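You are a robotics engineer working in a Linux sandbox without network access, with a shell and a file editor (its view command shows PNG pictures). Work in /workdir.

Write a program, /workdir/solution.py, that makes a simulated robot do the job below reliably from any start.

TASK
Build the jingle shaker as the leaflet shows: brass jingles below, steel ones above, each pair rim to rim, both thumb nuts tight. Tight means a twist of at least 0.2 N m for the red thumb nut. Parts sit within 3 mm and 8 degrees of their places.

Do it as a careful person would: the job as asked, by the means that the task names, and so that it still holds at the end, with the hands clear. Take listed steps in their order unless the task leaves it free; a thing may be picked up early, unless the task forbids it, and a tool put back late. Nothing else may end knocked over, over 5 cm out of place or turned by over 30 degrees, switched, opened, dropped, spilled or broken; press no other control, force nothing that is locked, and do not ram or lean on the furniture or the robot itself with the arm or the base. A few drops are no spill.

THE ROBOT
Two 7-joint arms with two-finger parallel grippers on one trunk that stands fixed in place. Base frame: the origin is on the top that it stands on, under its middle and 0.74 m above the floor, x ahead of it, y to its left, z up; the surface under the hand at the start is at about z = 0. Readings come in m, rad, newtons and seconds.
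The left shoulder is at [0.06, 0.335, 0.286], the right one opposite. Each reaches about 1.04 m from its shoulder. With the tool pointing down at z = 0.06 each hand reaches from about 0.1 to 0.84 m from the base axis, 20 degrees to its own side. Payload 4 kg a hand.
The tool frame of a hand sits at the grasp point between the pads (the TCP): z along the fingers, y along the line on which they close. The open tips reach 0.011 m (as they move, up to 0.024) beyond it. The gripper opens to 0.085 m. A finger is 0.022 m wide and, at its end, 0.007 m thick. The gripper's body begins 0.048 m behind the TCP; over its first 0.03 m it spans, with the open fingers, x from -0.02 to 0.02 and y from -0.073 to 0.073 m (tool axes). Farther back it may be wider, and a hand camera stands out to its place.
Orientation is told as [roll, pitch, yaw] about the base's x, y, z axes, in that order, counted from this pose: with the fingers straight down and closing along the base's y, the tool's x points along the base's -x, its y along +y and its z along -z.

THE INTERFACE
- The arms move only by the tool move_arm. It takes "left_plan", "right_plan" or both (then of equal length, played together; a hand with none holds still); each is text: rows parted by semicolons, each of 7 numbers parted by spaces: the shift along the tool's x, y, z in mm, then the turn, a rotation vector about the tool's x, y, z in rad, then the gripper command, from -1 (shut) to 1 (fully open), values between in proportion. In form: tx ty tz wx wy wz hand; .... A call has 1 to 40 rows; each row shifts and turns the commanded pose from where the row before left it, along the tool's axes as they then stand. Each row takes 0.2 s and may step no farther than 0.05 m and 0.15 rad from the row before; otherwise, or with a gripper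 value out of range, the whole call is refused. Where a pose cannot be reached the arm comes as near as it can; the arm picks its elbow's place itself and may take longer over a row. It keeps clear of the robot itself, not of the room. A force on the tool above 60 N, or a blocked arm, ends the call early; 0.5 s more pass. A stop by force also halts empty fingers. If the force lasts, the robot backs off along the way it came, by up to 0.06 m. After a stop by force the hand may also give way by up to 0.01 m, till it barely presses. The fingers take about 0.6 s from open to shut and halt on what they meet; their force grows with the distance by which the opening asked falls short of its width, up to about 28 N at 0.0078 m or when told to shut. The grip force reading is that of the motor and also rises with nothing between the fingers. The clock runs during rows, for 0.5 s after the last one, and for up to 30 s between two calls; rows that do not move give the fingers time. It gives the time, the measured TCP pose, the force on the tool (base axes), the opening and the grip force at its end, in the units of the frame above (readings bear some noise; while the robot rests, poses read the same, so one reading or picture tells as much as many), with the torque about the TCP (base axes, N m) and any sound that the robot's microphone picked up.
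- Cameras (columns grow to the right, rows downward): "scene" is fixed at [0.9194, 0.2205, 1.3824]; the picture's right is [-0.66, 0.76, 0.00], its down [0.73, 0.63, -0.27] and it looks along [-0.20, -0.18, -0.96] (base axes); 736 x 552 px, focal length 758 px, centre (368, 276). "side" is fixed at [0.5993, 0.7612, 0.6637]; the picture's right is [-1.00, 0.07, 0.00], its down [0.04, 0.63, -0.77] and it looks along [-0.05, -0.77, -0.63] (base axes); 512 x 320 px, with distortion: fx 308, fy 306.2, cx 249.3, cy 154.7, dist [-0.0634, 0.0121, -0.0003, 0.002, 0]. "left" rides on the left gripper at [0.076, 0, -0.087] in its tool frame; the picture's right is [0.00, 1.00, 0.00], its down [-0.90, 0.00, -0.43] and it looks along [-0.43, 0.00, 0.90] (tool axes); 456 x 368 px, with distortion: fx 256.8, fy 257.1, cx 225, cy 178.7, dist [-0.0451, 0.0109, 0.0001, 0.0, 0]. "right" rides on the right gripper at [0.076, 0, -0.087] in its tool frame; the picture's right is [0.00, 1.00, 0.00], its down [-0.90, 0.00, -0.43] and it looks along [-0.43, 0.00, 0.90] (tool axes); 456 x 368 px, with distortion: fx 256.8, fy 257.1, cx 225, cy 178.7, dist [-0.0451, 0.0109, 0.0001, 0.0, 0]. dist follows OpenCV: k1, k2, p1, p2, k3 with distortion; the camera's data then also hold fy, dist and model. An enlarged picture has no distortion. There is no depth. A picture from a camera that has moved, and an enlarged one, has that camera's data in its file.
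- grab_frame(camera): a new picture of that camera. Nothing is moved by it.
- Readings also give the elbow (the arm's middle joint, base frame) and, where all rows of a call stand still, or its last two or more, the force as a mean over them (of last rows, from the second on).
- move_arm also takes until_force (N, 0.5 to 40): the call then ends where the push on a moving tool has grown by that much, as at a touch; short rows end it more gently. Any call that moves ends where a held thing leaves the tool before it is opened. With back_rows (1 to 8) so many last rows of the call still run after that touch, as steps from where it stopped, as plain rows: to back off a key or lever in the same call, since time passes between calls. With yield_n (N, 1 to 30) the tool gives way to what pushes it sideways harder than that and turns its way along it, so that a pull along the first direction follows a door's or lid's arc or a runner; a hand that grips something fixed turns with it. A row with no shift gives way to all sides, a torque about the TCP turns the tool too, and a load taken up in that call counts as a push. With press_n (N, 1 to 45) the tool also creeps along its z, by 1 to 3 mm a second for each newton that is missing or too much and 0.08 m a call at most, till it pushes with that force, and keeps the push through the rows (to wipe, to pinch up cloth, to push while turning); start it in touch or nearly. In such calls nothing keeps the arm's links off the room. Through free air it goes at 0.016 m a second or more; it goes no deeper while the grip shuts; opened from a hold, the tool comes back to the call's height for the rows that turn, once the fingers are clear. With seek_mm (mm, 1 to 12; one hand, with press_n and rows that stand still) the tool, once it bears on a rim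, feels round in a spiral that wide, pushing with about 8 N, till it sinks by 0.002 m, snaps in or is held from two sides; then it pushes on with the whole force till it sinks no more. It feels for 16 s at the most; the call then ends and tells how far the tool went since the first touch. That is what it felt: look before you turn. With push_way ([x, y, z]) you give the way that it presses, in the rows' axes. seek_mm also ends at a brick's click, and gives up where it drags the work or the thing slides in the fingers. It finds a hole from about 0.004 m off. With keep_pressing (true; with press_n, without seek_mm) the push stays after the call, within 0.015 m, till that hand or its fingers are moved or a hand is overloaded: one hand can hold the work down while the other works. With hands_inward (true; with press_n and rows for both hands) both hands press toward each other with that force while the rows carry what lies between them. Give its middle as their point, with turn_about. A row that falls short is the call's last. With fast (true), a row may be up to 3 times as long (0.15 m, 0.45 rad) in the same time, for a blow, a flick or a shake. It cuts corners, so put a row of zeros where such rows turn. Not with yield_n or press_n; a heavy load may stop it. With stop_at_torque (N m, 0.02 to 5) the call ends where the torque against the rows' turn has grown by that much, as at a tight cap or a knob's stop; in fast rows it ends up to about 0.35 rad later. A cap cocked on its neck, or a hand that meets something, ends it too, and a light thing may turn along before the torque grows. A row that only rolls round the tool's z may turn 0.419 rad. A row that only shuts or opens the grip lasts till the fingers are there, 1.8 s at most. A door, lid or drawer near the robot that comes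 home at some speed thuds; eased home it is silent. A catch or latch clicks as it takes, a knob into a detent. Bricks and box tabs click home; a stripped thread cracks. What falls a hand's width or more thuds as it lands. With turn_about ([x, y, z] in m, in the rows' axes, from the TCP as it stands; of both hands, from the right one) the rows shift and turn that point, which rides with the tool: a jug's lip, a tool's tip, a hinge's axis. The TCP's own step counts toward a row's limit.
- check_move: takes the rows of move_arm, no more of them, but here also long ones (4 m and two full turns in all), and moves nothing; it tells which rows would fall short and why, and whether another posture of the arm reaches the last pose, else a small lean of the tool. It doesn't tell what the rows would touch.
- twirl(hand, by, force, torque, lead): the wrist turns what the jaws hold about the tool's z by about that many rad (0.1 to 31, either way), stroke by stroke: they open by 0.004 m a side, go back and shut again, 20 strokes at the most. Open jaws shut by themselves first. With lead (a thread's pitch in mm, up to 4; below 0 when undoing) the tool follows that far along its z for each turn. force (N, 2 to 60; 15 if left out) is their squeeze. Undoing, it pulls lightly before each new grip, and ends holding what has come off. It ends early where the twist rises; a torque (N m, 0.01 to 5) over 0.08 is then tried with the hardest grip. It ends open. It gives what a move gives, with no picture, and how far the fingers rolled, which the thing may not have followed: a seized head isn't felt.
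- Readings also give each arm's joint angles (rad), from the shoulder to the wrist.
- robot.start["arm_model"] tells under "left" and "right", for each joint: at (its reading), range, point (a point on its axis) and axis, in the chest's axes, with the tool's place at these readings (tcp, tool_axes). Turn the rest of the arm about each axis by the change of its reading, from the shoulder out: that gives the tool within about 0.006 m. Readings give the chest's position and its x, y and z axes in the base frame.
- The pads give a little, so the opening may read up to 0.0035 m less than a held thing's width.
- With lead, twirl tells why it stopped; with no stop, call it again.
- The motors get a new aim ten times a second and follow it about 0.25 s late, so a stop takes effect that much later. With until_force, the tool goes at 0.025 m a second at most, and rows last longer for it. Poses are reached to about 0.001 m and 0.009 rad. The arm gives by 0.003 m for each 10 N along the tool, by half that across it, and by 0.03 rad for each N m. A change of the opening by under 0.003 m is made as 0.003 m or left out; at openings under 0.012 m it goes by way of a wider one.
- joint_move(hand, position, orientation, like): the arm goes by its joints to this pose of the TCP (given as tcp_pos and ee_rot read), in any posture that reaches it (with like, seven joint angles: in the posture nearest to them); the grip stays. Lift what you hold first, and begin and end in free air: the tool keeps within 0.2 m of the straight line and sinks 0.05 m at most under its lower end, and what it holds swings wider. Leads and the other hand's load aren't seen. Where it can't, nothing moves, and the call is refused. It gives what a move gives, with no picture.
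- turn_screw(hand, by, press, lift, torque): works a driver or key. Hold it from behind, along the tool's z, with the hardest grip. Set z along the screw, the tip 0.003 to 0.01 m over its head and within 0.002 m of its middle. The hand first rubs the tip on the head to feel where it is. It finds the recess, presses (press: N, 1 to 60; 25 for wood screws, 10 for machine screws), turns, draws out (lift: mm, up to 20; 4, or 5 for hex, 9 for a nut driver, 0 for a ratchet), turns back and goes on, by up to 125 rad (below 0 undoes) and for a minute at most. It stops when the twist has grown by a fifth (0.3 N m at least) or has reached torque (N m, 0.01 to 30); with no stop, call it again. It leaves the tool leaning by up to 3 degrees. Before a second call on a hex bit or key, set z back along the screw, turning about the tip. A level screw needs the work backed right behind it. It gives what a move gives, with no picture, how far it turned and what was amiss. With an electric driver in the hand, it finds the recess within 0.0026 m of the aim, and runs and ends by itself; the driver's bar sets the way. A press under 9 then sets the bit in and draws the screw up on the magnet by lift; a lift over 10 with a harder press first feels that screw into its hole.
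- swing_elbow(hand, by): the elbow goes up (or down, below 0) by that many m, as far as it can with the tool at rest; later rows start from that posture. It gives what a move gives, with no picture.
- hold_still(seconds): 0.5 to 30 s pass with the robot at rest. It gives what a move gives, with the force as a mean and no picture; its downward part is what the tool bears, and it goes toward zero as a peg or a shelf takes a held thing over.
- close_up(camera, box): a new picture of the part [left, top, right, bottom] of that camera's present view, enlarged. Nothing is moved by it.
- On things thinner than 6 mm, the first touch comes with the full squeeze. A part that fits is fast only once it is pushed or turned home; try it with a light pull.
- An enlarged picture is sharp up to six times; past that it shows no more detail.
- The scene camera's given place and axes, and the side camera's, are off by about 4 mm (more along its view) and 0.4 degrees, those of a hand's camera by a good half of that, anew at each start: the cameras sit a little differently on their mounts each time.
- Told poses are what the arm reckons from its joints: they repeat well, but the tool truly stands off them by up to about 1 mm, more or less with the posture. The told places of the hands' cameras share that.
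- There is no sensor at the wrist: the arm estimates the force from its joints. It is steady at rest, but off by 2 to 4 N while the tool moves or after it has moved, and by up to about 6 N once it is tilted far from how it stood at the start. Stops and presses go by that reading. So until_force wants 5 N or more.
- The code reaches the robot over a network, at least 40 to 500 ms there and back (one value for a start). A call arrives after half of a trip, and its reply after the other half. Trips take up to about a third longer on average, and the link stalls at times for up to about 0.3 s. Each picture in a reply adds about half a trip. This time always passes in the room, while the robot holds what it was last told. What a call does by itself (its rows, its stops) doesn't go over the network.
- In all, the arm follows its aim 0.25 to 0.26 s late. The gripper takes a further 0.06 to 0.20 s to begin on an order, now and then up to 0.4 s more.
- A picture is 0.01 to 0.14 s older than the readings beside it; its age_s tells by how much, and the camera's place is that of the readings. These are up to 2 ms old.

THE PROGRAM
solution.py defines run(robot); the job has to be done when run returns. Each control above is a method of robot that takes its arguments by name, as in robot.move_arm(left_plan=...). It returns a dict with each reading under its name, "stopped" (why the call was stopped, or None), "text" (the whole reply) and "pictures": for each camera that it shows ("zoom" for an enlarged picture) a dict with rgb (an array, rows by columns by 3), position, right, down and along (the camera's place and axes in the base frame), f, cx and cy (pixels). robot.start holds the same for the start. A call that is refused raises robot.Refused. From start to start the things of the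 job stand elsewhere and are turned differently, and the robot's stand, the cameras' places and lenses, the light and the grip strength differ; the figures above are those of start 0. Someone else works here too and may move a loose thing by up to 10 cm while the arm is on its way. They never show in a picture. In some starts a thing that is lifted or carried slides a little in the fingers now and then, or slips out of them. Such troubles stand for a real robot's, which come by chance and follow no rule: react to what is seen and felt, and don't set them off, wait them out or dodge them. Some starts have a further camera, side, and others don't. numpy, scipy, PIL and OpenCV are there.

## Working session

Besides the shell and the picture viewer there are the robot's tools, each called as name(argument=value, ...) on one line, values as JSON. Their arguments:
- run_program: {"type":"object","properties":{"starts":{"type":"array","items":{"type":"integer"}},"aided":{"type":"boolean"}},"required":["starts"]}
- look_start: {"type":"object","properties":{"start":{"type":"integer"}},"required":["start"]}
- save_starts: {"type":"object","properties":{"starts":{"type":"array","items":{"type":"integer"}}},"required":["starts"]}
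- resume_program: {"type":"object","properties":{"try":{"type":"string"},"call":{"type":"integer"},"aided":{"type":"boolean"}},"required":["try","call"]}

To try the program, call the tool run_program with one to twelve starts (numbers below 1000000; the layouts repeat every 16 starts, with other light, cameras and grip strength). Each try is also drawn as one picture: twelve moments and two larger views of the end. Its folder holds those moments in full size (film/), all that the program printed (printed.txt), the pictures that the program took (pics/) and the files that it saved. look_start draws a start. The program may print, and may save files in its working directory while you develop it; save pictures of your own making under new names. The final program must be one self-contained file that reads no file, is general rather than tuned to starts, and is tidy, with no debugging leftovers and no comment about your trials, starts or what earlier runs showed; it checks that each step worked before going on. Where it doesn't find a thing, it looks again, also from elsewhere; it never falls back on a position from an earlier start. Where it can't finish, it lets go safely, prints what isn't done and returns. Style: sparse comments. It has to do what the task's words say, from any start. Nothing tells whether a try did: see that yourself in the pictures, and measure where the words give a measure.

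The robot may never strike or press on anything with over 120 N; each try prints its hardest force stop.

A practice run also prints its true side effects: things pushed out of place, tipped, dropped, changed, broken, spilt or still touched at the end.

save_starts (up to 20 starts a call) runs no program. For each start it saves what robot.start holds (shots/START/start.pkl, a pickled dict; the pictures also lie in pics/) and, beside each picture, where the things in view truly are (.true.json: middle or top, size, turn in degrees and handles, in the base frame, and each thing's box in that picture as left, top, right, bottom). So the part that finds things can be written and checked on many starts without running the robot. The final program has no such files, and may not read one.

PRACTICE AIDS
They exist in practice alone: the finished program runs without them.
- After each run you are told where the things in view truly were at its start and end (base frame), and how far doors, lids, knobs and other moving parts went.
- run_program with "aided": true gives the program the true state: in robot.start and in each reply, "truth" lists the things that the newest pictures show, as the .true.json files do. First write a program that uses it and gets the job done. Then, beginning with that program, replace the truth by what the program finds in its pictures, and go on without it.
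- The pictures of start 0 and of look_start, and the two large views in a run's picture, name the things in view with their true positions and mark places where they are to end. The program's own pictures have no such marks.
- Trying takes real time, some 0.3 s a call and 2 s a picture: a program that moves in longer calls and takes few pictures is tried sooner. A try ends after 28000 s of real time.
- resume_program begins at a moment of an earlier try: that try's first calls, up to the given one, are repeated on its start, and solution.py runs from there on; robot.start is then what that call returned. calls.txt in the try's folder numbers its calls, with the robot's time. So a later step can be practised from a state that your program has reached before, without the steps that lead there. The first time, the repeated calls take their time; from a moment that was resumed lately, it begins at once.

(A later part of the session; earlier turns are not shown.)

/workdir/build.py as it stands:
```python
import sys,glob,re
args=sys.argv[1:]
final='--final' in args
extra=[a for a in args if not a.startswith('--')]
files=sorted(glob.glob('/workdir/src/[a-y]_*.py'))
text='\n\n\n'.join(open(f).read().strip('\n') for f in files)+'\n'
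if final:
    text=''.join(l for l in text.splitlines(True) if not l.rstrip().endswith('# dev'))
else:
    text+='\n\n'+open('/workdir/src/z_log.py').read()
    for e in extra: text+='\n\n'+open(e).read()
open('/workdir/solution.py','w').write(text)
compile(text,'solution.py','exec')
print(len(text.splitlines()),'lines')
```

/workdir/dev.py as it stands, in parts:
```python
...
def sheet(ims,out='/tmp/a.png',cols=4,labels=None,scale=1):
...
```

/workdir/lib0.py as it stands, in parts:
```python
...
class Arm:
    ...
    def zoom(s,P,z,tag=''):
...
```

```bash
cd /workdir && for s in 218 223; do echo "== $s"; awk '/=== SEAT 18/{p=1} /TIGHTEN/{p=0} p' runs/033_start$s/log.txt | grep -E "SEAT|NOT|FIT (inspect|before|hold)|Setback|loose" | sed -E 's/  +/ /g' | cut -c1-130; done; for s in 208 210 214 218 220 223; do echo "== $s"; awk '/NOTE DROP/{p=1} /=== SEAT/{p=0} p' runs/033_start$s/log.txt | grep -E "DROP|NOTE|FIT (inspect|before)|Setback: [^d]" | sed -E 's/  +/ /g' | cut -c1-110; done
```

```text
== 218
=== SEAT 18 red nut [-0.108 0. 0.1118] t 1144.3
 FIT inspect #193 nut red score 0.92 [253.8 171.9 23.3] d [ 1.3 1.9 -4.2] tilt 0.4 
 FIT before pick #194 nut red score 0.00 [253.7 172.1 22.8] d [-0. 0.3 -0.5] tilt 1.4 
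Setback: the nut is not where it was
loose red 0.86 (0.153 0.065); red 0.82 (0.228 0.125);
 FIT inspect #196 nut red score 0.95 [227.6 125.9 23.9] d [ 0.1 0.9 -3.6] tilt 0.5 
 FIT before pick #197 nut red score 0.95 [227.3 125.8 23.6] d [-0.3 -0.1 -0.4] tilt 0.0 
 FIT hold #199 nut red score 0.96 [544.1 104.2 135.7] d [-0.2 -0.4 -0.5] tilt 0.3 
 FIT hold #201 nut red score 0.94 [563.5 124.8 112.3] d [ 0.2 -0.1 0.6] tilt 0.4 
=== SEAT 19 red nut [0.108 0. 0.1118] t 1240.3
 FIT inspect #203 nut red score 0.90 [150.3 66.7 16.3] d [ -2.2 1.8 -11.2] tilt 0.7 
 FIT before pick #204 nut red score 0.93 [149.6 67.2 15. ] d [-0.7 0.4 -1.3] tilt 0.2 
 FIT hold #206 nut red score 0.91 [368.6 -17.7 130.8] d [-0.4 -1.4 -1. ] tilt 0.5 
 FIT hold #208 nut red score 0.93 [382.3 7.9 112.5] d [0.5 1. 0.8] tilt 0.9 
== 223
=== SEAT 18 red nut [-0.108 0. 0.1118] t 962.4
 FIT inspect #191 nut red score 0.95 [492.4 166.1 22.9] d [ 4.8 -3.9 -4.6] tilt 0.1 
 FIT before pick #192 nut red score 0.98 [492.7 167.1 23.7] d [0.3 0.9 0.8] tilt 0.2 
 FIT hold #194 nut red score 0.94 [ 649. -101.9 136.4] d [-0.1 -0.9 -0.2] tilt 0.2 
 FIT hold #196 nut red score 0.94 [662.8 -75.9 114.7] d [0.7 0.9 3.6] tilt 0.5 
NOT ON 0.0038 0.0097
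NOTE caught 197 0.6857 0.5438
 FIT hold #199 nut red score 0.93 [644.2 -97.9 132.2] d [-0.8 -0.6 -3.7] tilt 0.6 
 FIT hold #201 nut red score 0.96 [662.6 -76.8 111. ] d [0.5 0.1 0.1] tilt 0.3 
=== SEAT 19 red nut [0.108 0. 0.1118] t 1013.1
 FIT inspect #203 nut red score 0.97 [404. 135.1 23.6] d [ 1.5 0.1 -3.9] tilt 0.1 
 FIT before pick #204 nut red score 0.05 [408.2 133.6 22.6] d [ 4.2 -1.4 -0.9] tilt 0.6 
Setback: the nut is not where it was
loose red 0.84 (0.485 0.172);
 FIT inspect #206 nut red score 0.97 [484.7 171.8 23.5] d [-0.4 -0.7 -4. ] tilt 0.2 
 FIT before pick #207 nut red score 0.97 [484.6 171.8 23.4] d [-0. 0. -0.1] tilt 0.1 
 FIT hold #209 nut red score 0.95 [424. -24.3 131.9] d [-0.8 -0.2 0.3] tilt 0.3 
 FIT hold #211 nut red score 0.94 [451.4 -31.3 112.3] d [0.6 0.1 0.4] tilt 0.5 
== 208
NOTE DROP cup [-26.8 7.5 22.9]
 FIT inspect #114 cup steel score 0.88 [432.8 24.4 60.2] d [6.2 1.9 0.8] tilt 0.3 
 FIT before pick #115 cup steel score 0.90 [432.6 24.5 59.7] d [-0.3 0.1 -0.5] tilt 0.2 
NOTE DROP dome [27.5 -3.8 27.1]
 FIT inspect #163 dome steel score 0.81 [566.5 -70.9 60. ] d [0.3 0.3 5.4] tilt 9.0 
 FIT before pick #164 dome steel score 0.79 [566.6 -71.4 59.4] d [ 0.1 -0.5 -0.6] tilt 9.5 
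== 210
NOTE DROP cup [-27. 7.2 22.7]
 FIT inspect #131 cup steel score 0.90 [484.1 -61.7 60.9] d [-4.9 4.5 1.5] tilt 13.9 
 FIT before pick #132 cup steel score 0.86 [483.7 -62.4 61.7] d [-0.4 -0.7 0.9] tilt 14.0 
Setback: the fingers did not close on the cup
 FIT inspect #134 cup steel score 0.89 [481.2 -62.7 60.7] d [-7.9 3.5 1.3] tilt 12.8 
NOTE drag 0.2204 right [-0.0323 -0.0018 0. ] cup (3.141592653589793, array([ 0. , 0.25, -0. ]))
 FIT inspect #135 cup steel score 0.83 [492.9 -94.1 60.2] d [ 3.7 -27.2 0.8] tilt 0.5 
 FIT inspect #136 cup steel score 0.34 [508.7 -5.4 74.9] d [24. 6.4 16.1] tilt 39.4 
 FIT inspect #137 cup steel score 0.85 [ 496.3 -149.8 60. ] d [ 3.9 -27.1 0.6] tilt 0.5 
 FIT inspect #138 dome steel score 0.52 [ 501.8 -151. 70.2] d [ 6.2 27.4 15.6] tilt 6.4 
 FIT inspect #139 cup steel score 0.82 [446. -69.5 7.2] d [ -3.1 -4.4 -53.5] tilt 0.8 
 FIT before pick #140 cup steel score 0.53 [445.6 -70.3 6.1] d [-0.4 -0.9 -1.1] tilt 0.8 
NOTE DROP dome [26.3 -8.4 26.5]
 FIT inspect #171 dome steel score 0.87 [495.1 -9. 59.1] d [8.5 2.3 4.4] tilt 9.1 
 FIT before pick #172 dome steel score 0.75 [494.8 -8.9 59.3] d [-0.3 0.1 0.2] tilt 9.3 
== 214
NOTE DROP cup [-26.5 -7.8 25.6]
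 FIT inspect #114 cup steel score 0.84 [ 354.9 -136.3 60.1] d [ 4.5 -5.8 0.7] tilt 0.3 
 FIT before pick #115 cup steel score 0.86 [ 354.8 -136.3 59.9] d [-0.1 0. -0.2] tilt 0.3 
NOTE DROP dome [26.6 -5.8 30.5]
 FIT inspect #174 dome steel score 0.86 [497.5 -52.3 59.8] d [ 3.8 -9.3 5.2] tilt 9.9 
 FIT before pick #175 dome steel score 0.83 [498.3 -52.9 59.7] d [ 0.7 -0.6 -0.1] tilt 9.6 
== 218
NOTE DROP cup [26.5 -4.2 23.8]
 FIT inspect #122 cup steel score 0.39 [477. 31. 76.5] d [ 30.5 -20.2 18.1] tilt 52.0 
 FIT inspect #123 cup steel score 0.80 [518.3 96.7 60. ] d [23.6 16.7 0.6] tilt 1.1 
 FIT inspect #124 dome steel score 0.35 [413.9 -8.1 70.8] d [ 12.4 -25.4 15.4] tilt 53.1 
 FIT inspect #125 cup steel score 0.83 [518.5 96.6 60.2] d [-23.1 -14. 0.8] tilt 0.8 
 FIT inspect #126 cup steel score 0.81 [422.8 97.7 6.7] d [ 2.8 2.8 -16. ] tilt 0.9 
 FIT before pick #127 cup steel score 0.74 [422.4 97.5 6.3] d [-0.3 -0.3 -0.5] tilt 0.6 
NOTE DROP dome [-27.2 3.8 28.4]
 FIT inspect #151 dome steel score 0.76 [544.3 107.5 60. ] d [ 2.8 -3.3 5.4] tilt 9.5 
 FIT before pick #152 dome steel score 0.78 [544.4 108. 59.7] d [ 0.1 0.4 -0.4] tilt 9.2 
== 220
NOTE DROP cup [-27. 1.4 22. ]
 FIT inspect #117 cup steel score 0.86 [ 585.1 -179.2 60. ] d [-1.3 -2. 0.6] tilt 0.5 
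 FIT before pick #118 cup steel score 0.84 [ 585.3 -179.3 59.8] d [ 0.2 -0.1 -0.2] tilt 0.6 
NOTE DROP dome [26.2 7.8 28.4]
 FIT inspect #158 dome steel score 0.86 [ 475.6 -181.2 61.9] d [ 0.3 -16.6 7.3] tilt 0.3 
 FIT before pick #159 dome steel score 0.77 [ 475.8 -181.3 61.3] d [ 0.2 -0.1 -0.5] tilt 0.3 
Setback: stopped in row 3 (right hand): the held thing left the tool; the commanded pose is now the measured o
 FIT inspect #161 dome steel score 0.85 [ 472. -178.7 61.7] d [ -3.3 -14.1 7.1] tilt 0.1 
NOTE drag 0.0018 right [-0.0029 -0.0255 0. ] dome (0.5000000000000001, array([ 0.1199, -0.2194, 0. ]))
 FIT inspect #162 dome steel score 0.48 [ 507.6 -163.4 69.3] d [32.2 1.8 14.6] tilt 15.6 
 FIT inspect #163 cup steel score 0.61 [ 561.1 -170.9 71. ] d [29.2 -1.2 12.1] tilt 33.9 
 FIT inspect #164 dome steel score 0.47 [ 452.7 -154.3 79.2] d [32.6 4.2 24.5] tilt 13.0 
 FIT inspect #165 cup steel score 0.70 [ 559.9 -173.1 62.2] d [-26.7 4.1 2.8] tilt 1.7 
 FIT inspect #166 cup steel score 0.85 [ 448.3 -210.2 7.1] d [-20.9 -6. -59.4] tilt 0.2 
 FIT inspect #167 dome steel score 0.88 [ 401.1 -428.6 20.9] d [-1.4 -1.1 3. ] tilt 0.1 
 FIT before pick #168 dome steel score 0.83 [ 400.7 -428.4 20. ] d [-0.4 0.2 -0.9] tilt 0.4 
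== 223
NOTE DROP cup [26.9 5.4 22.7]
 FIT inspect #131 cup steel score 0.91 [472.4 -44.6 60. ] d [-2.2 -9.5 0.6] tilt 0.3 
 FIT before pick #132 cup steel score 0.92 [472.1 -44.6 59.8] d [-0.2 -0. -0.2] tilt 0.4 
NOTE DROP dome [-27.2 4.6 29.4]
 FIT inspect #156 dome steel score 0.76 [578.7 -62.2 62.9] d [-5.7 -3.3 8.2] tilt 7.7 
 FIT before pick #157 dome steel score 0.82 [578.1 -63.5 62.9] d [-0.6 -1.3 0. ] tilt 7.3 
```

View /workdir/runs/033_start220/film.png

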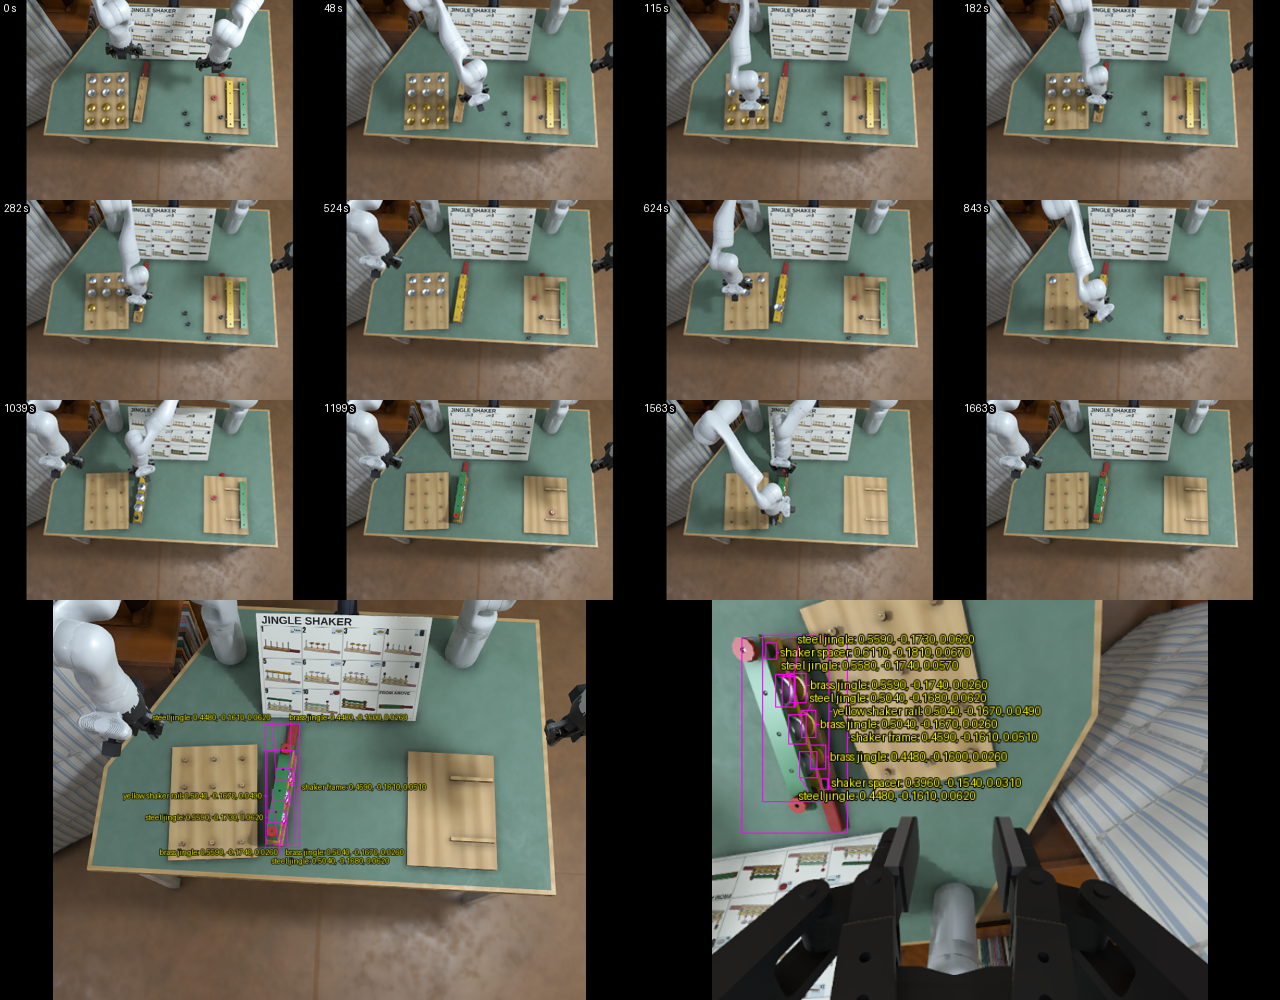

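```bash
cd /workdir && cp -r src src_v8 && python build.py --final && cp solution.py final_v8.py && grep -n -E "LOG|# dev|open\(|pickle" solution.py; grep -n "#" solution.py; grep -n "print(" solution.py; python -c "import solution"
```

```text
1872 lines
246:# Sizes in metres. A part's origin is the middle of its upper face (of the flange, for a jingle);
247:# the frame's is on the table under the middle pin, with x toward the handle.
656:# Likely and less likely tilts of a resting part, each with the number of directions to try.
772:FOOT = 64  # So many of the leaflet's points lie along its foot, where a part that rolls may come to rest.
1641:            # A closing spiral centres the bolts in the holes, so the rail passes the ledge where their threads end.
1829:                print("Setback:", trouble)
1870:        print("Not done. Parts not put on: %s. Nuts not tight: %d." % (", ".join(missing) or "none", 2 - job.tight))
1872:        print("The shaker is built and both nuts are tight.")
```

run_program(starts=[4800,4801,4802,4803,4804,4805,4806,4807])

```text
start 4800: the program ran to its end; ended at 1284 s after 882 calls; force stops 0; side effects: none; picture: runs/034_start4800/film.png
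truly, at the start (base frame, m): shaker frame middle [0.533, -0.049, 0.051], turned -34.0 degrees; brass jingle middle [0.696, -0.418, 0.025], turned -178.0 degrees; brass jingle middle [0.693, -0.342, 0.025], turned -178.0 degrees; brass jingle middle [0.69, -0.266, 0.025], turned -178.0 degrees; brass jingle middle [0.62, -0.421, 0.021], turned -178.0 degrees; brass jingle middle [0.617, -0.345, 0.021], turned -178.0 degrees; brass jingle middle [0.614, -0.269, 0.021], turned -178.0 degrees; shaker spacer middle [0.548, 0.11, 0.013], turned 4.0 degrees; shaker spacer middle [0.622, 0.264, 0.022], turned -173.0 degrees; yellow shaker rail middle [0.506, 0.308, 0.026], turned -173.0 degrees; steel jingle middle [0.544, -0.424, 0.025], turned -178.0 degrees; steel jingle middle [0.541, -0.348, 0.025], turned -178.0 degrees; steel jingle middle [0.538, -0.272, 0.025], turned -178.0 degrees; steel jingle middle [0.468, -0.427, 0.021], turned -178.0 degrees; steel jingle middle [0.465, -0.351, 0.021], turned -178.0 degrees; steel jingle middle [0.462, -0.275, 0.021], turned -178.0 degrees
truly, at the end (base frame, m): shaker frame middle [0.534, -0.051, 0.051], turned -34.0 degrees; brass jingle middle [0.544, -0.057, 0.021], turned 179.0 degrees; brass jingle middle [0.497, -0.026, 0.021], turned 179.0 degrees; brass jingle middle [0.45, 0.006, 0.021], turned 179.0 degrees; brass jingle middle [0.544, -0.057, 0.026], turned 180.0 degrees; brass jingle middle [0.497, -0.026, 0.026], turned 179.0 degrees; brass jingle middle [0.45, 0.006, 0.026], turned 177.0 degrees; shaker spacer middle [0.407, 0.034, 0.031], turned -1.0 degrees; shaker spacer middle [0.407, 0.034, 0.067], turned -172.0 degrees; yellow shaker rail middle [0.497, -0.026, 0.049], turned 146.0 degrees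; steel jingle middle [0.544, -0.058, 0.057], turned 179.0 degrees; steel jingle middle [0.497, -0.027, 0.057], turned 179.0 degrees; steel jingle middle [0.45, 0.006, 0.057], turned -178.0 degrees; steel jingle middle [0.544, -0.057, 0.062], turned 178.0 degrees; steel jingle middle [0.497, -0.026, 0.062], turned 179.0 degrees; steel jingle middle [0.45, 0.006, 0.062], turned 166.0 degrees
The shaker is built and both nuts are tight.

start 4801: the program ran to its end; ended at 1370 s after 879 calls; force stops 0; side effects: none; picture: runs/034_start4801/film.png
truly, at the start (base frame, m): shaker frame middle [0.494, -0.003, 0.051], turned -161.0 degrees; brass jingle middle [0.649, -0.476, 0.025], turned 172.0 degrees; brass jingle middle [0.66, -0.401, 0.025], turned 172.0 degrees; brass jingle middle [0.671, -0.326, 0.025], turned 172.0 degrees; brass jingle middle [0.574, -0.466, 0.021], turned 172.0 degrees; brass jingle middle [0.585, -0.39, 0.021], turned 172.0 degrees; brass jingle middle [0.596, -0.315, 0.021], turned 172.0 degrees; shaker spacer middle [0.604, 0.183, 0.022], turned 101.0 degrees; shaker spacer middle [0.667, 0.229, 0.022], turned 72.0 degrees; yellow shaker rail middle [0.513, 0.291, 0.026], turned -179.0 degrees; steel jingle middle [0.499, -0.455, 0.025], turned 172.0 degrees; steel jingle middle [0.51, -0.38, 0.025], turned 172.0 degrees; steel jingle middle [0.52, -0.304, 0.025], turned 172.0 degrees; steel jingle middle [0.424, -0.444, 0.021], turned 172.0 degrees; steel jingle middle [0.434, -0.369, 0.021], turned 172.0 degrees; steel jingle middle [0.445, -0.293, 0.021], turned 172.0 degrees
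truly, at the end (base frame, m): shaker frame middle [0.496, -0.001, 0.051], turned -162.0 degrees; brass jingle middle [0.486, -0.005, 0.021], turned 176.0 degrees; brass jingle middle [0.539, 0.013, 0.021], turned 173.0 degrees; brass jingle middle [0.593, 0.03, 0.021], turned 170.0 degrees; brass jingle middle [0.486, -0.005, 0.026], turned 177.0 degrees; brass jingle middle [0.539, 0.013, 0.026], turned 174.0 degrees; brass jingle middle [0.593, 0.03, 0.026], turned -174.0 degrees; shaker spacer middle [0.436, -0.021, 0.031], turned 105.0 degrees; shaker spacer middle [0.642, 0.046, 0.067], turned 69.0 degrees; yellow shaker rail middle [0.538, 0.012, 0.049], turned -162.0 degrees; steel jingle middle [0.485, -0.005, 0.057], turned 176.0 degrees; steel jingle middle [0.538, 0.012, 0.057], turned 173.0 degrees; steel jingle middle [0.592, 0.031, 0.057], turned 174.0 degrees; steel jingle middle [0.485, -0.005, 0.062], turned 175.0 degrees; steel jingle middle [0.539, 0.013, 0.062], turned 179.0 degrees; steel jingle middle [0.592, 0.03, 0.062], turned 176.0 degrees
The shaker is built and both nuts are tight.

start 4802: the program ran to its end; ended at 1331 s after 912 calls; force stops 0; side effects: none; picture: runs/034_start4802/film.png
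truly, at the start (base frame, m): shaker frame middle [0.488, -0.05, 0.051], turned 93.0 degrees; brass jingle middle [0.669, -0.439, 0.025], turned 179.0 degrees; brass jingle middle [0.669, -0.363, 0.025], turned 179.0 degrees; brass jingle middle [0.67, -0.287, 0.025], turned 179.0 degrees; brass jingle middle [0.593, -0.438, 0.021], turned 179.0 degrees; brass jingle middle [0.593, -0.362, 0.021], turned 179.0 degrees; brass jingle middle [0.594, -0.286, 0.021], turned 179.0 degrees; shaker spacer middle [0.648, 0.065, 0.013], turned 114.0 degrees; shaker spacer middle [0.7, 0.336, 0.01], turned 97.0 degrees; yellow shaker rail middle [0.522, 0.293, 0.026], turned -176.0 degrees; steel jingle middle [0.517, -0.437, 0.025], turned 179.0 degrees; steel jingle middle [0.517, -0.361, 0.025], turned 179.0 degrees; steel jingle middle [0.518, -0.285, 0.025], turned 179.0 degrees; steel jingle middle [0.441, -0.436, 0.021], turned 179.0 degrees; steel jingle middle [0.441, -0.36, 0.021], turned 179.0 degrees; steel jingle middle [0.442, -0.284, 0.021], turned 179.0 degrees
truly, at the end (base frame, m): shaker frame middle [0.491, -0.048, 0.051], turned 91.0 degrees; brass jingle middle [0.492, -0.036, 0.021], turned -134.0 degrees; brass jingle middle [0.493, -0.092, 0.021], turned 136.0 degrees; brass jingle middle [0.493, -0.148, 0.021], turned 146.0 degrees; brass jingle middle [0.492, -0.037, 0.026], turned 151.0 degrees; brass jingle middle [0.493, -0.093, 0.026], turned 151.0 degrees; brass jingle middle [0.494, -0.149, 0.026], turned 164.0 degrees; shaker spacer middle [0.49, 0.015, 0.031], turned 103.0 degrees; shaker spacer middle [0.49, 0.015, 0.067], turned 152.0 degrees; yellow shaker rail middle [0.493, -0.093, 0.049], turned 91.0 degrees; steel jingle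 middle [0.491, -0.037, 0.057], turned 150.0 degrees; steel jingle middle [0.492, -0.092, 0.057], turned 135.0 degrees; steel jingle middle [0.494, -0.149, 0.057], turned 151.0 degrees; steel jingle middle [0.491, -0.037, 0.062], turned 165.0 degrees; steel jingle middle [0.492, -0.092, 0.062], turned -176.0 degrees; steel jingle middle [0.493, -0.149, 0.062], turned 150.0 degrees
Setback: the spacer is not where it was
The shaker is built and both nuts are tight.

start 4803: the program ran to its end; ended at 1352 s after 931 calls; force stops 0; side effects: none; picture: runs/034_start4803/film.png
truly, at the start (base frame, m): shaker frame middle [0.456, -0.059, 0.051], turned 171.0 degrees; brass jingle middle [0.569, -0.421, 0.025], turned 171.0 degrees; brass jingle middle [0.581, -0.346, 0.025], turned 171.0 degrees; brass jingle middle [0.594, -0.271, 0.025], turned 171.0 degrees; brass jingle middle [0.494, -0.409, 0.021], turned 171.0 degrees; brass jingle middle [0.506, -0.334, 0.021], turned 171.0 degrees; brass jingle middle [0.519, -0.259, 0.021], turned 171.0 degrees; shaker spacer middle [0.588, 0.114, 0.013], turned -113.0 degrees; shaker spacer middle [0.655, 0.215, 0.022], turned -39.0 degrees; yellow shaker rail middle [0.529, 0.305, 0.026], turned 175.0 degrees; steel jingle middle [0.419, -0.396, 0.025], turned 171.0 degrees; steel jingle middle [0.431, -0.321, 0.025], turned 171.0 degrees; steel jingle middle [0.444, -0.246, 0.025], turned 171.0 degrees; steel jingle middle [0.344, -0.384, 0.021], turned 171.0 degrees; steel jingle middle [0.356, -0.309, 0.021], turned 171.0 degrees; steel jingle middle [0.369, -0.234, 0.021], turned 171.0 degrees
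truly, at the end (base frame, m): shaker frame middle [0.459, -0.057, 0.051], turned 171.0 degrees; brass jingle middle [0.448, -0.055, 0.021], turned 176.0 degrees; brass jingle middle [0.504, -0.063, 0.021], turned 175.0 degrees; brass jingle middle [0.559, -0.073, 0.021], turned 174.0 degrees; brass jingle middle [0.448, -0.055, 0.026], turned 176.0 degrees; brass jingle middle [0.503, -0.064, 0.026], turned 177.0 degrees; brass jingle middle [0.559, -0.072, 0.026], turned 178.0 degrees; shaker spacer middle [0.397, -0.047, 0.031], turned -123.0 degrees; shaker spacer middle [0.397, -0.047, 0.067], turned -47.0 degrees; yellow shaker rail middle [0.504, -0.064, 0.049], turned 171.0 degrees; steel jingle middle [0.448, -0.055, 0.057], turned 176.0 degrees; steel jingle middle [0.504, -0.064, 0.057], turned 175.0 degrees; steel jingle middle [0.559, -0.073, 0.057], turned 176.0 degrees; steel jingle middle [0.448, -0.055, 0.062], turned 176.0 degrees; steel jingle middle [0.503, -0.064, 0.062], turned 174.0 degrees; steel jingle middle [0.559, -0.072, 0.062], turned 176.0 degrees
The shaker is built and both nuts are tight.

start 4804: the program ran to its end; ended at 1325 s after 886 calls; force stops 0; side effects: none; picture: runs/034_start4804/film.png
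truly, at the start (base frame, m): shaker frame middle [0.56, -0.084, 0.051], turned 3.0 degrees; brass jingle middle [0.673, -0.472, 0.025], turned 172.0 degrees; brass jingle middle [0.683, -0.396, 0.025], turned 172.0 degrees; brass jingle middle [0.694, -0.321, 0.025], turned 172.0 degrees; brass jingle middle [0.598, -0.461, 0.021], turned 172.0 degrees; brass jingle middle [0.608, -0.386, 0.021], turned 172.0 degrees; brass jingle middle [0.618, -0.311, 0.021], turned 172.0 degrees; shaker spacer middle [0.634, 0.039, 0.013], turned 140.0 degrees; shaker spacer middle [0.695, 0.193, 0.022], turned 97.0 degrees; yellow shaker rail middle [0.541, 0.29, 0.026], turned -179.0 degrees; steel jingle middle [0.523, -0.451, 0.025], turned 172.0 degrees; steel jingle middle [0.533, -0.376, 0.025], turned 172.0 degrees; steel jingle middle [0.543, -0.3, 0.025], turned 172.0 degrees; steel jingle middle [0.447, -0.441, 0.021], turned 172.0 degrees; steel jingle middle [0.458, -0.365, 0.021], turned 172.0 degrees; steel jingle middle [0.468, -0.29, 0.021], turned 172.0 degrees
truly, at the end (base frame, m): shaker frame middle [0.562, -0.085, 0.051], turned 1.0 degrees; brass jingle middle [0.573, -0.085, 0.021], turned 174.0 degrees; brass jingle middle [0.517, -0.086, 0.021], turned 171.0 degrees; brass jingle middle [0.461, -0.088, 0.021], turned 172.0 degrees; brass jingle middle [0.573, -0.085, 0.026], turned 176.0 degrees; brass jingle middle [0.517, -0.086, 0.026], turned 171.0 degrees; brass jingle middle [0.46, -0.087, 0.026], turned 172.0 degrees; shaker spacer middle [0.626, -0.083, 0.031], turned 140.0 degrees; shaker spacer middle [0.409, -0.088, 0.067], turned 97.0 degrees; yellow shaker rail middle [0.517, -0.085, 0.049], turned -179.0 degrees; steel jingle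 middle [0.574, -0.084, 0.057], turned 174.0 degrees; steel jingle middle [0.517, -0.085, 0.057], turned 172.0 degrees; steel jingle middle [0.462, -0.087, 0.057], turned 172.0 degrees; steel jingle middle [0.572, -0.084, 0.062], turned 174.0 degrees; steel jingle middle [0.517, -0.087, 0.062], turned 173.0 degrees; steel jingle middle [0.46, -0.088, 0.062], turned 173.0 degrees
The shaker is built and both nuts are tight.

start 4805: the program ran to its end; ended at 1323 s after 841 calls; force stops 0; side effects: none; picture: runs/034_start4805/film.png
truly, at the start (base frame, m): shaker frame middle [0.477, -0.148, 0.051], turned -175.0 degrees; brass jingle middle [0.641, -0.471, 0.025], turned 172.0 degrees; brass jingle middle [0.651, -0.395, 0.025], turned 172.0 degrees; brass jingle middle [0.662, -0.32, 0.025], turned 172.0 degrees; brass jingle middle [0.566, -0.46, 0.021], turned 172.0 degrees; brass jingle middle [0.576, -0.385, 0.021], turned 172.0 degrees; brass jingle middle [0.587, -0.31, 0.021], turned 172.0 degrees; shaker spacer middle [0.555, 0.161, 0.022], turned -62.0 degrees; shaker spacer middle [0.66, 0.231, 0.022], turned 179.0 degrees; yellow shaker rail middle [0.55, 0.289, 0.026], turned 179.0 degrees; steel jingle middle [0.49, -0.45, 0.025], turned 172.0 degrees; steel jingle middle [0.501, -0.374, 0.025], turned 172.0 degrees; steel jingle middle [0.511, -0.299, 0.025], turned 172.0 degrees; steel jingle middle [0.415, -0.439, 0.021], turned 172.0 degrees; steel jingle middle [0.426, -0.364, 0.021], turned 172.0 degrees; steel jingle middle [0.436, -0.289, 0.021], turned 172.0 degrees
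truly, at the end (base frame, m): shaker frame middle [0.479, -0.146, 0.051], turned -176.0 degrees; brass jingle middle [0.468, -0.148, 0.021], turned 178.0 degrees; brass jingle middle [0.524, -0.144, 0.021], turned 176.0 degrees; brass jingle middle [0.58, -0.14, 0.021], turned 175.0 degrees; brass jingle middle [0.468, -0.148, 0.026], turned 177.0 degrees; brass jingle middle [0.525, -0.144, 0.026], turned 175.0 degrees; brass jingle middle [0.58, -0.138, 0.026], turned 178.0 degrees; shaker spacer middle [0.417, -0.151, 0.031], turned -72.0 degrees; shaker spacer middle [0.417, -0.151, 0.067], turned -176.0 degrees; yellow shaker rail middle [0.524, -0.143, 0.049], turned -176.0 degrees; steel jingle middle [0.468, -0.148, 0.057], turned 177.0 degrees; steel jingle middle [0.524, -0.143, 0.057], turned 174.0 degrees; steel jingle middle [0.58, -0.138, 0.057], turned 175.0 degrees; steel jingle middle [0.468, -0.148, 0.062], turned 177.0 degrees; steel jingle middle [0.524, -0.143, 0.062], turned 177.0 degrees; steel jingle middle [0.58, -0.139, 0.062], turned 175.0 degrees
The shaker is built and both nuts are tight.

start 4806: the program ran to its end; ended at 1200 s after 774 calls; force stops 0; side effects: none; picture: runs/034_start4806/film.png
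truly, at the start (base frame, m): shaker frame middle [0.458, -0.062, 0.051], turned 32.0 degrees; brass jingle middle [0.581, -0.511, 0.025], turned 174.0 degrees; brass jingle middle [0.59, -0.435, 0.025], turned 174.0 degrees; brass jingle middle [0.598, -0.36, 0.025], turned 174.0 degrees; brass jingle middle [0.506, -0.503, 0.021], turned 174.0 degrees; brass jingle middle [0.514, -0.427, 0.021], turned 174.0 degrees; brass jingle middle [0.522, -0.351, 0.021], turned 174.0 degrees; shaker spacer middle [0.617, 0.078, 0.013], turned -168.0 degrees; shaker spacer middle [0.631, 0.174, 0.022], turned 176.0 degrees; yellow shaker rail middle [0.525, 0.238, 0.026], turned 176.0 degrees; steel jingle middle [0.43, -0.494, 0.025], turned 174.0 degrees; steel jingle middle [0.438, -0.419, 0.025], turned 174.0 degrees; steel jingle middle [0.447, -0.343, 0.025], turned 174.0 degrees; steel jingle middle [0.355, -0.486, 0.021], turned 174.0 degrees; steel jingle middle [0.363, -0.41, 0.021], turned 174.0 degrees; steel jingle middle [0.371, -0.335, 0.021], turned 174.0 degrees
truly, at the end (base frame, m): shaker frame middle [0.459, -0.064, 0.051], turned 32.0 degrees; brass jingle middle [0.468, -0.058, 0.021], turned 175.0 degrees; brass jingle middle [0.421, -0.088, 0.021], turned 175.0 degrees; brass jingle middle [0.374, -0.118, 0.021], turned 177.0 degrees; brass jingle middle [0.468, -0.059, 0.026], turned -176.0 degrees; brass jingle middle [0.42, -0.088, 0.026], turned 178.0 degrees; brass jingle middle [0.373, -0.118, 0.026], turned 167.0 degrees; shaker spacer middle [0.512, -0.03, 0.031], turned -165.0 degrees; shaker spacer middle [0.412, -0.051, 0.01], turned 112.0 degrees; yellow shaker rail middle [0.421, -0.088, 0.049], turned -148.0 degrees; steel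 jingle middle [0.469, -0.058, 0.057], turned -168.0 degrees; steel jingle middle [0.421, -0.087, 0.057], turned -180.0 degrees; steel jingle middle [0.374, -0.118, 0.057], turned 175.0 degrees; steel jingle middle [0.469, -0.058, 0.062], turned 176.0 degrees; steel jingle middle [0.421, -0.088, 0.062], turned 179.0 degrees; steel jingle middle [0.374, -0.117, 0.062], turned 173.0 degrees
Setback: stopped in row 5 (left hand): the held thing left the tool; the commanded pose is now the measured one
Setback: stopped in row 5 (left hand): the held thing left the tool; the commanded pose is now the measured one
Setback: the fingers met something beside the spacer
Setback: the right arm did not get where it was sent
Setback: the fingers met something beside the spacer
Setback: the right arm did not get where it was sent
Setback: the fingers met something beside the spacer
Setback: the right arm did not get where it was sent
Setback: the fingers met something beside the spacer
Not done. Parts not put on: black spacer, green rail, red nut, red nut. Nuts not tight: 2.

start 4807: the program ran to its end; ended at 1424 s after 820 calls; force stops 0; side effects: none; picture: runs/034_start4807/film.png
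truly, at the start (base frame, m): shaker frame middle [0.504, -0.055, 0.051], turned -70.0 degrees; brass jingle middle [0.63, -0.496, 0.025], turned 167.0 degrees; brass jingle middle [0.647, -0.422, 0.025], turned 167.0 degrees; brass jingle middle [0.663, -0.348, 0.025], turned 167.0 degrees; brass jingle middle [0.556, -0.48, 0.021], turned 167.0 degrees; brass jingle middle [0.572, -0.405, 0.021], turned 167.0 degrees; brass jingle middle [0.589, -0.331, 0.021], turned 167.0 degrees; shaker spacer middle [0.509, 0.177, 0.022], turned 103.0 degrees; shaker spacer middle [0.687, 0.243, 0.013], turned 45.0 degrees; yellow shaker rail middle [0.517, 0.287, 0.026], turned -178.0 degrees; steel jingle middle [0.482, -0.463, 0.025], turned 167.0 degrees; steel jingle middle [0.498, -0.389, 0.025], turned 167.0 degrees; steel jingle middle [0.515, -0.314, 0.025], turned 167.0 degrees; steel jingle middle [0.407, -0.446, 0.021], turned 167.0 degrees; steel jingle middle [0.424, -0.372, 0.021], turned 167.0 degrees; steel jingle middle [0.441, -0.298, 0.021], turned 167.0 degrees
truly, at the end (base frame, m): shaker frame middle [0.504, -0.056, 0.051], turned -70.0 degrees; brass jingle middle [0.509, -0.066, 0.021], turned 158.0 degrees; brass jingle middle [0.489, -0.014, 0.021], turned 143.0 degrees; brass jingle middle [0.47, 0.039, 0.021], turned 158.0 degrees; brass jingle middle [0.508, -0.067, 0.026], turned 158.0 degrees; brass jingle middle [0.489, -0.014, 0.026], turned 157.0 degrees; brass jingle middle [0.47, 0.039, 0.026], turned 158.0 degrees; shaker spacer middle [0.526, -0.115, 0.031], turned 93.0 degrees; shaker spacer middle [0.452, 0.087, 0.067], turned 50.0 degrees; yellow shaker rail middle [0.489, -0.014, 0.049], turned 110.0 degrees; steel jingle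 middle [0.508, -0.067, 0.057], turned 157.0 degrees; steel jingle middle [0.489, -0.015, 0.057], turned 143.0 degrees; steel jingle middle [0.47, 0.039, 0.057], turned 158.0 degrees; steel jingle middle [0.508, -0.066, 0.062], turned 172.0 degrees; steel jingle middle [0.489, -0.013, 0.062], turned 173.0 degrees; steel jingle middle [0.47, 0.038, 0.062], turned 158.0 degrees
The shaker is built and both nuts are tight.
```

```bash
cd /workdir; ls runs/034_start4806 runs/034_start4806/film; ls runs/034_start4806/pics | wc -l; ls runs/034_start4806/pics | tail -30; tail -130 runs/034_start4806/calls.txt | cut -c1-220 | head -70
```

```text
runs/034_start4806:
calls.txt
film
film.png
pics
printed.txt
solution.py

runs/034_start4806/film:
00_0s.png
01_48s.png
02_113s.png
03_179s.png
04_281s.png
05_431s.png
06_657s.png
07_777s.png
08_879s.png
09_965s.png
10_1095s.png
11_1200s.png
408
747_zoom.json
747_zoom.png
750_zoom.json
750_zoom.png
756_zoom.json
756_zoom.png
765_scene.json
765_scene.png
766_scene.json
766_scene.png
770_zoom.json
770_zoom.png
777_zoom.json
777_zoom.png
788_scene.json
788_scene.png
789_scene.json
789_scene.png
793_zoom.json
793_zoom.png
799_zoom.json
799_zoom.png
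807_scene.json
807_scene.png
808_scene.json
808_scene.png
812_zoom.json
812_zoom.png
819_zoom.json
819_zoom.png
645 874.8 s move_arm
646 878.5 s move_arm
647 879.6 s hold_still
648 880.7 s hold_still
649 882.9 s move_arm
650 884.7 s move_arm
651 887.2 s move_arm
652 889.0 s move_arm
653 890.7 s move_arm
654 892.3 s move_arm
655 892.4 s grab_frame
656 900.3 s grab_frame
657 910.7 s move_arm
658 912.2 s move_arm
659 914.0 s move_arm
660 914.0 s close_up
661 917.1 s move_arm
662 918.7 s move_arm
663 921.2 s move_arm
664 923.0 s move_arm
665 924.7 s move_arm
666 924.8 s close_up
667 928.7 s move_arm
668 930.5 s move_arm
669 932.5 s move_arm
670 934.4 s move_arm
671 935.4 s move_arm
672 935.5 s close_up
673 947.4 s move_arm
674 949.1 s move_arm
675 953.3 s move_arm
676 954.2 s move_arm
677 954.3 s close_up
678 955.2 s move_arm
679 956.6 s move_arm
680 957.7 s hold_still
681 958.8 s hold_still
682 961.0 s move_arm
683 962.8 s move_arm
684 964.7 s move_arm
685 964.8 s grab_frame
686 972.5 s grab_frame
687 982.4 s move_arm
688 984.0 s move_arm
689 985.0 s move_arm
690 985.0 s close_up
691 987.5 s move_arm
692 989.3 s move_arm
693 989.4 s close_up
694 992.1 s move_arm
695 993.1 s move_arm
696 993.1 s close_up
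697 1004.6 s move_arm
698 1006.2 s move_arm
699 1007.2 s swing_elbow
700 1011.2 s move_arm
701 1012.2 s move_arm
702 1012.3 s close_up
703 1013.4 s move_arm
704 1014.5 s hold_still
705 1015.7 s hold_still
706 1017.9 s move_arm
707 1019.9 s move_arm
708 1022.6 s move_arm
709 1024.4 s move_arm
710 1024.5 s grab_frame
711 1032.5 s grab_frame
712 1042.9 s move_arm
713 1044.6 s move_arm
714 1045.8 s move_arm
```

View /workdir/runs/034_start4806/film.png

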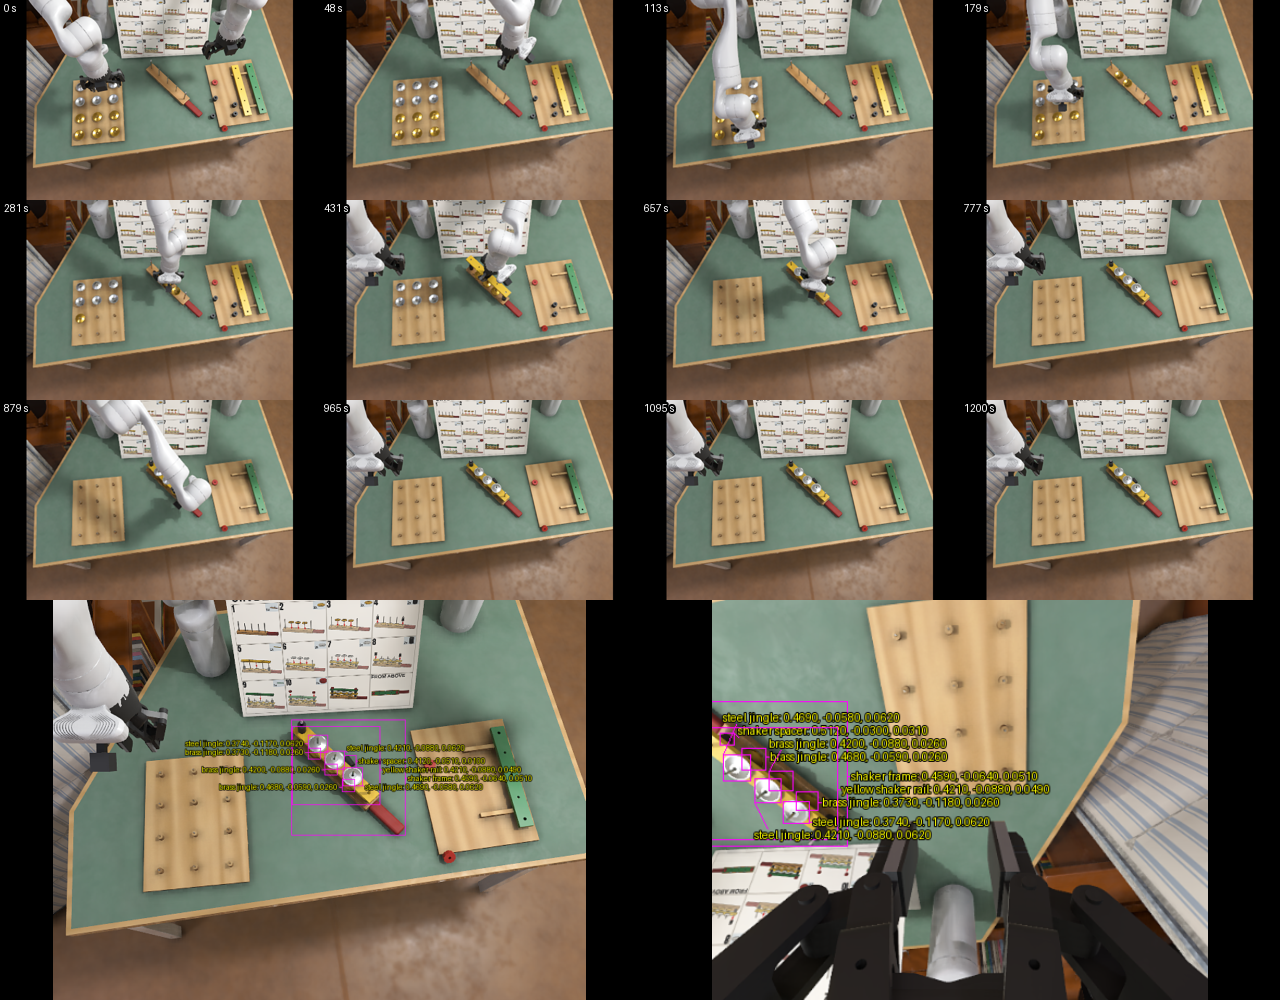

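```bash
cd /workdir && python - <<'E'
import glob,cv2,sys
from dev import sheet
fs=sorted(glob.glob('runs/034_start4806/pics/*zoom.png'))[-26:-10]
sheet([cv2.resize(cv2.imread(f)[...,::-1],(456,368)) for f in fs],cols=4,labels=[f.split('/')[-1] for f in fs],scale=0.7)
E
grep -n -E "grab_frame|hold_still" runs/034_start4806/calls.txt | awk '$2>700 && $2<900' | tr '\n' ';'
```

```text
572:572 714.8 s hold_still;574:574 717.3 s hold_still;577:577 720.5 s grab_frame;592:592 749.5 s hold_still;594:594 751.9 s hold_still;597:597 755.6 s grab_frame;607:607 777.2 s grab_frame;625:625 818.7 s hold_still;626:626 819.8 s hold_still;630:630 826.4 s grab_frame;631:631 834.5 s grab_frame;647:647 879.6 s hold_still;648:648 880.7 s hold_still;655:655 892.4 s grab_frame;
```

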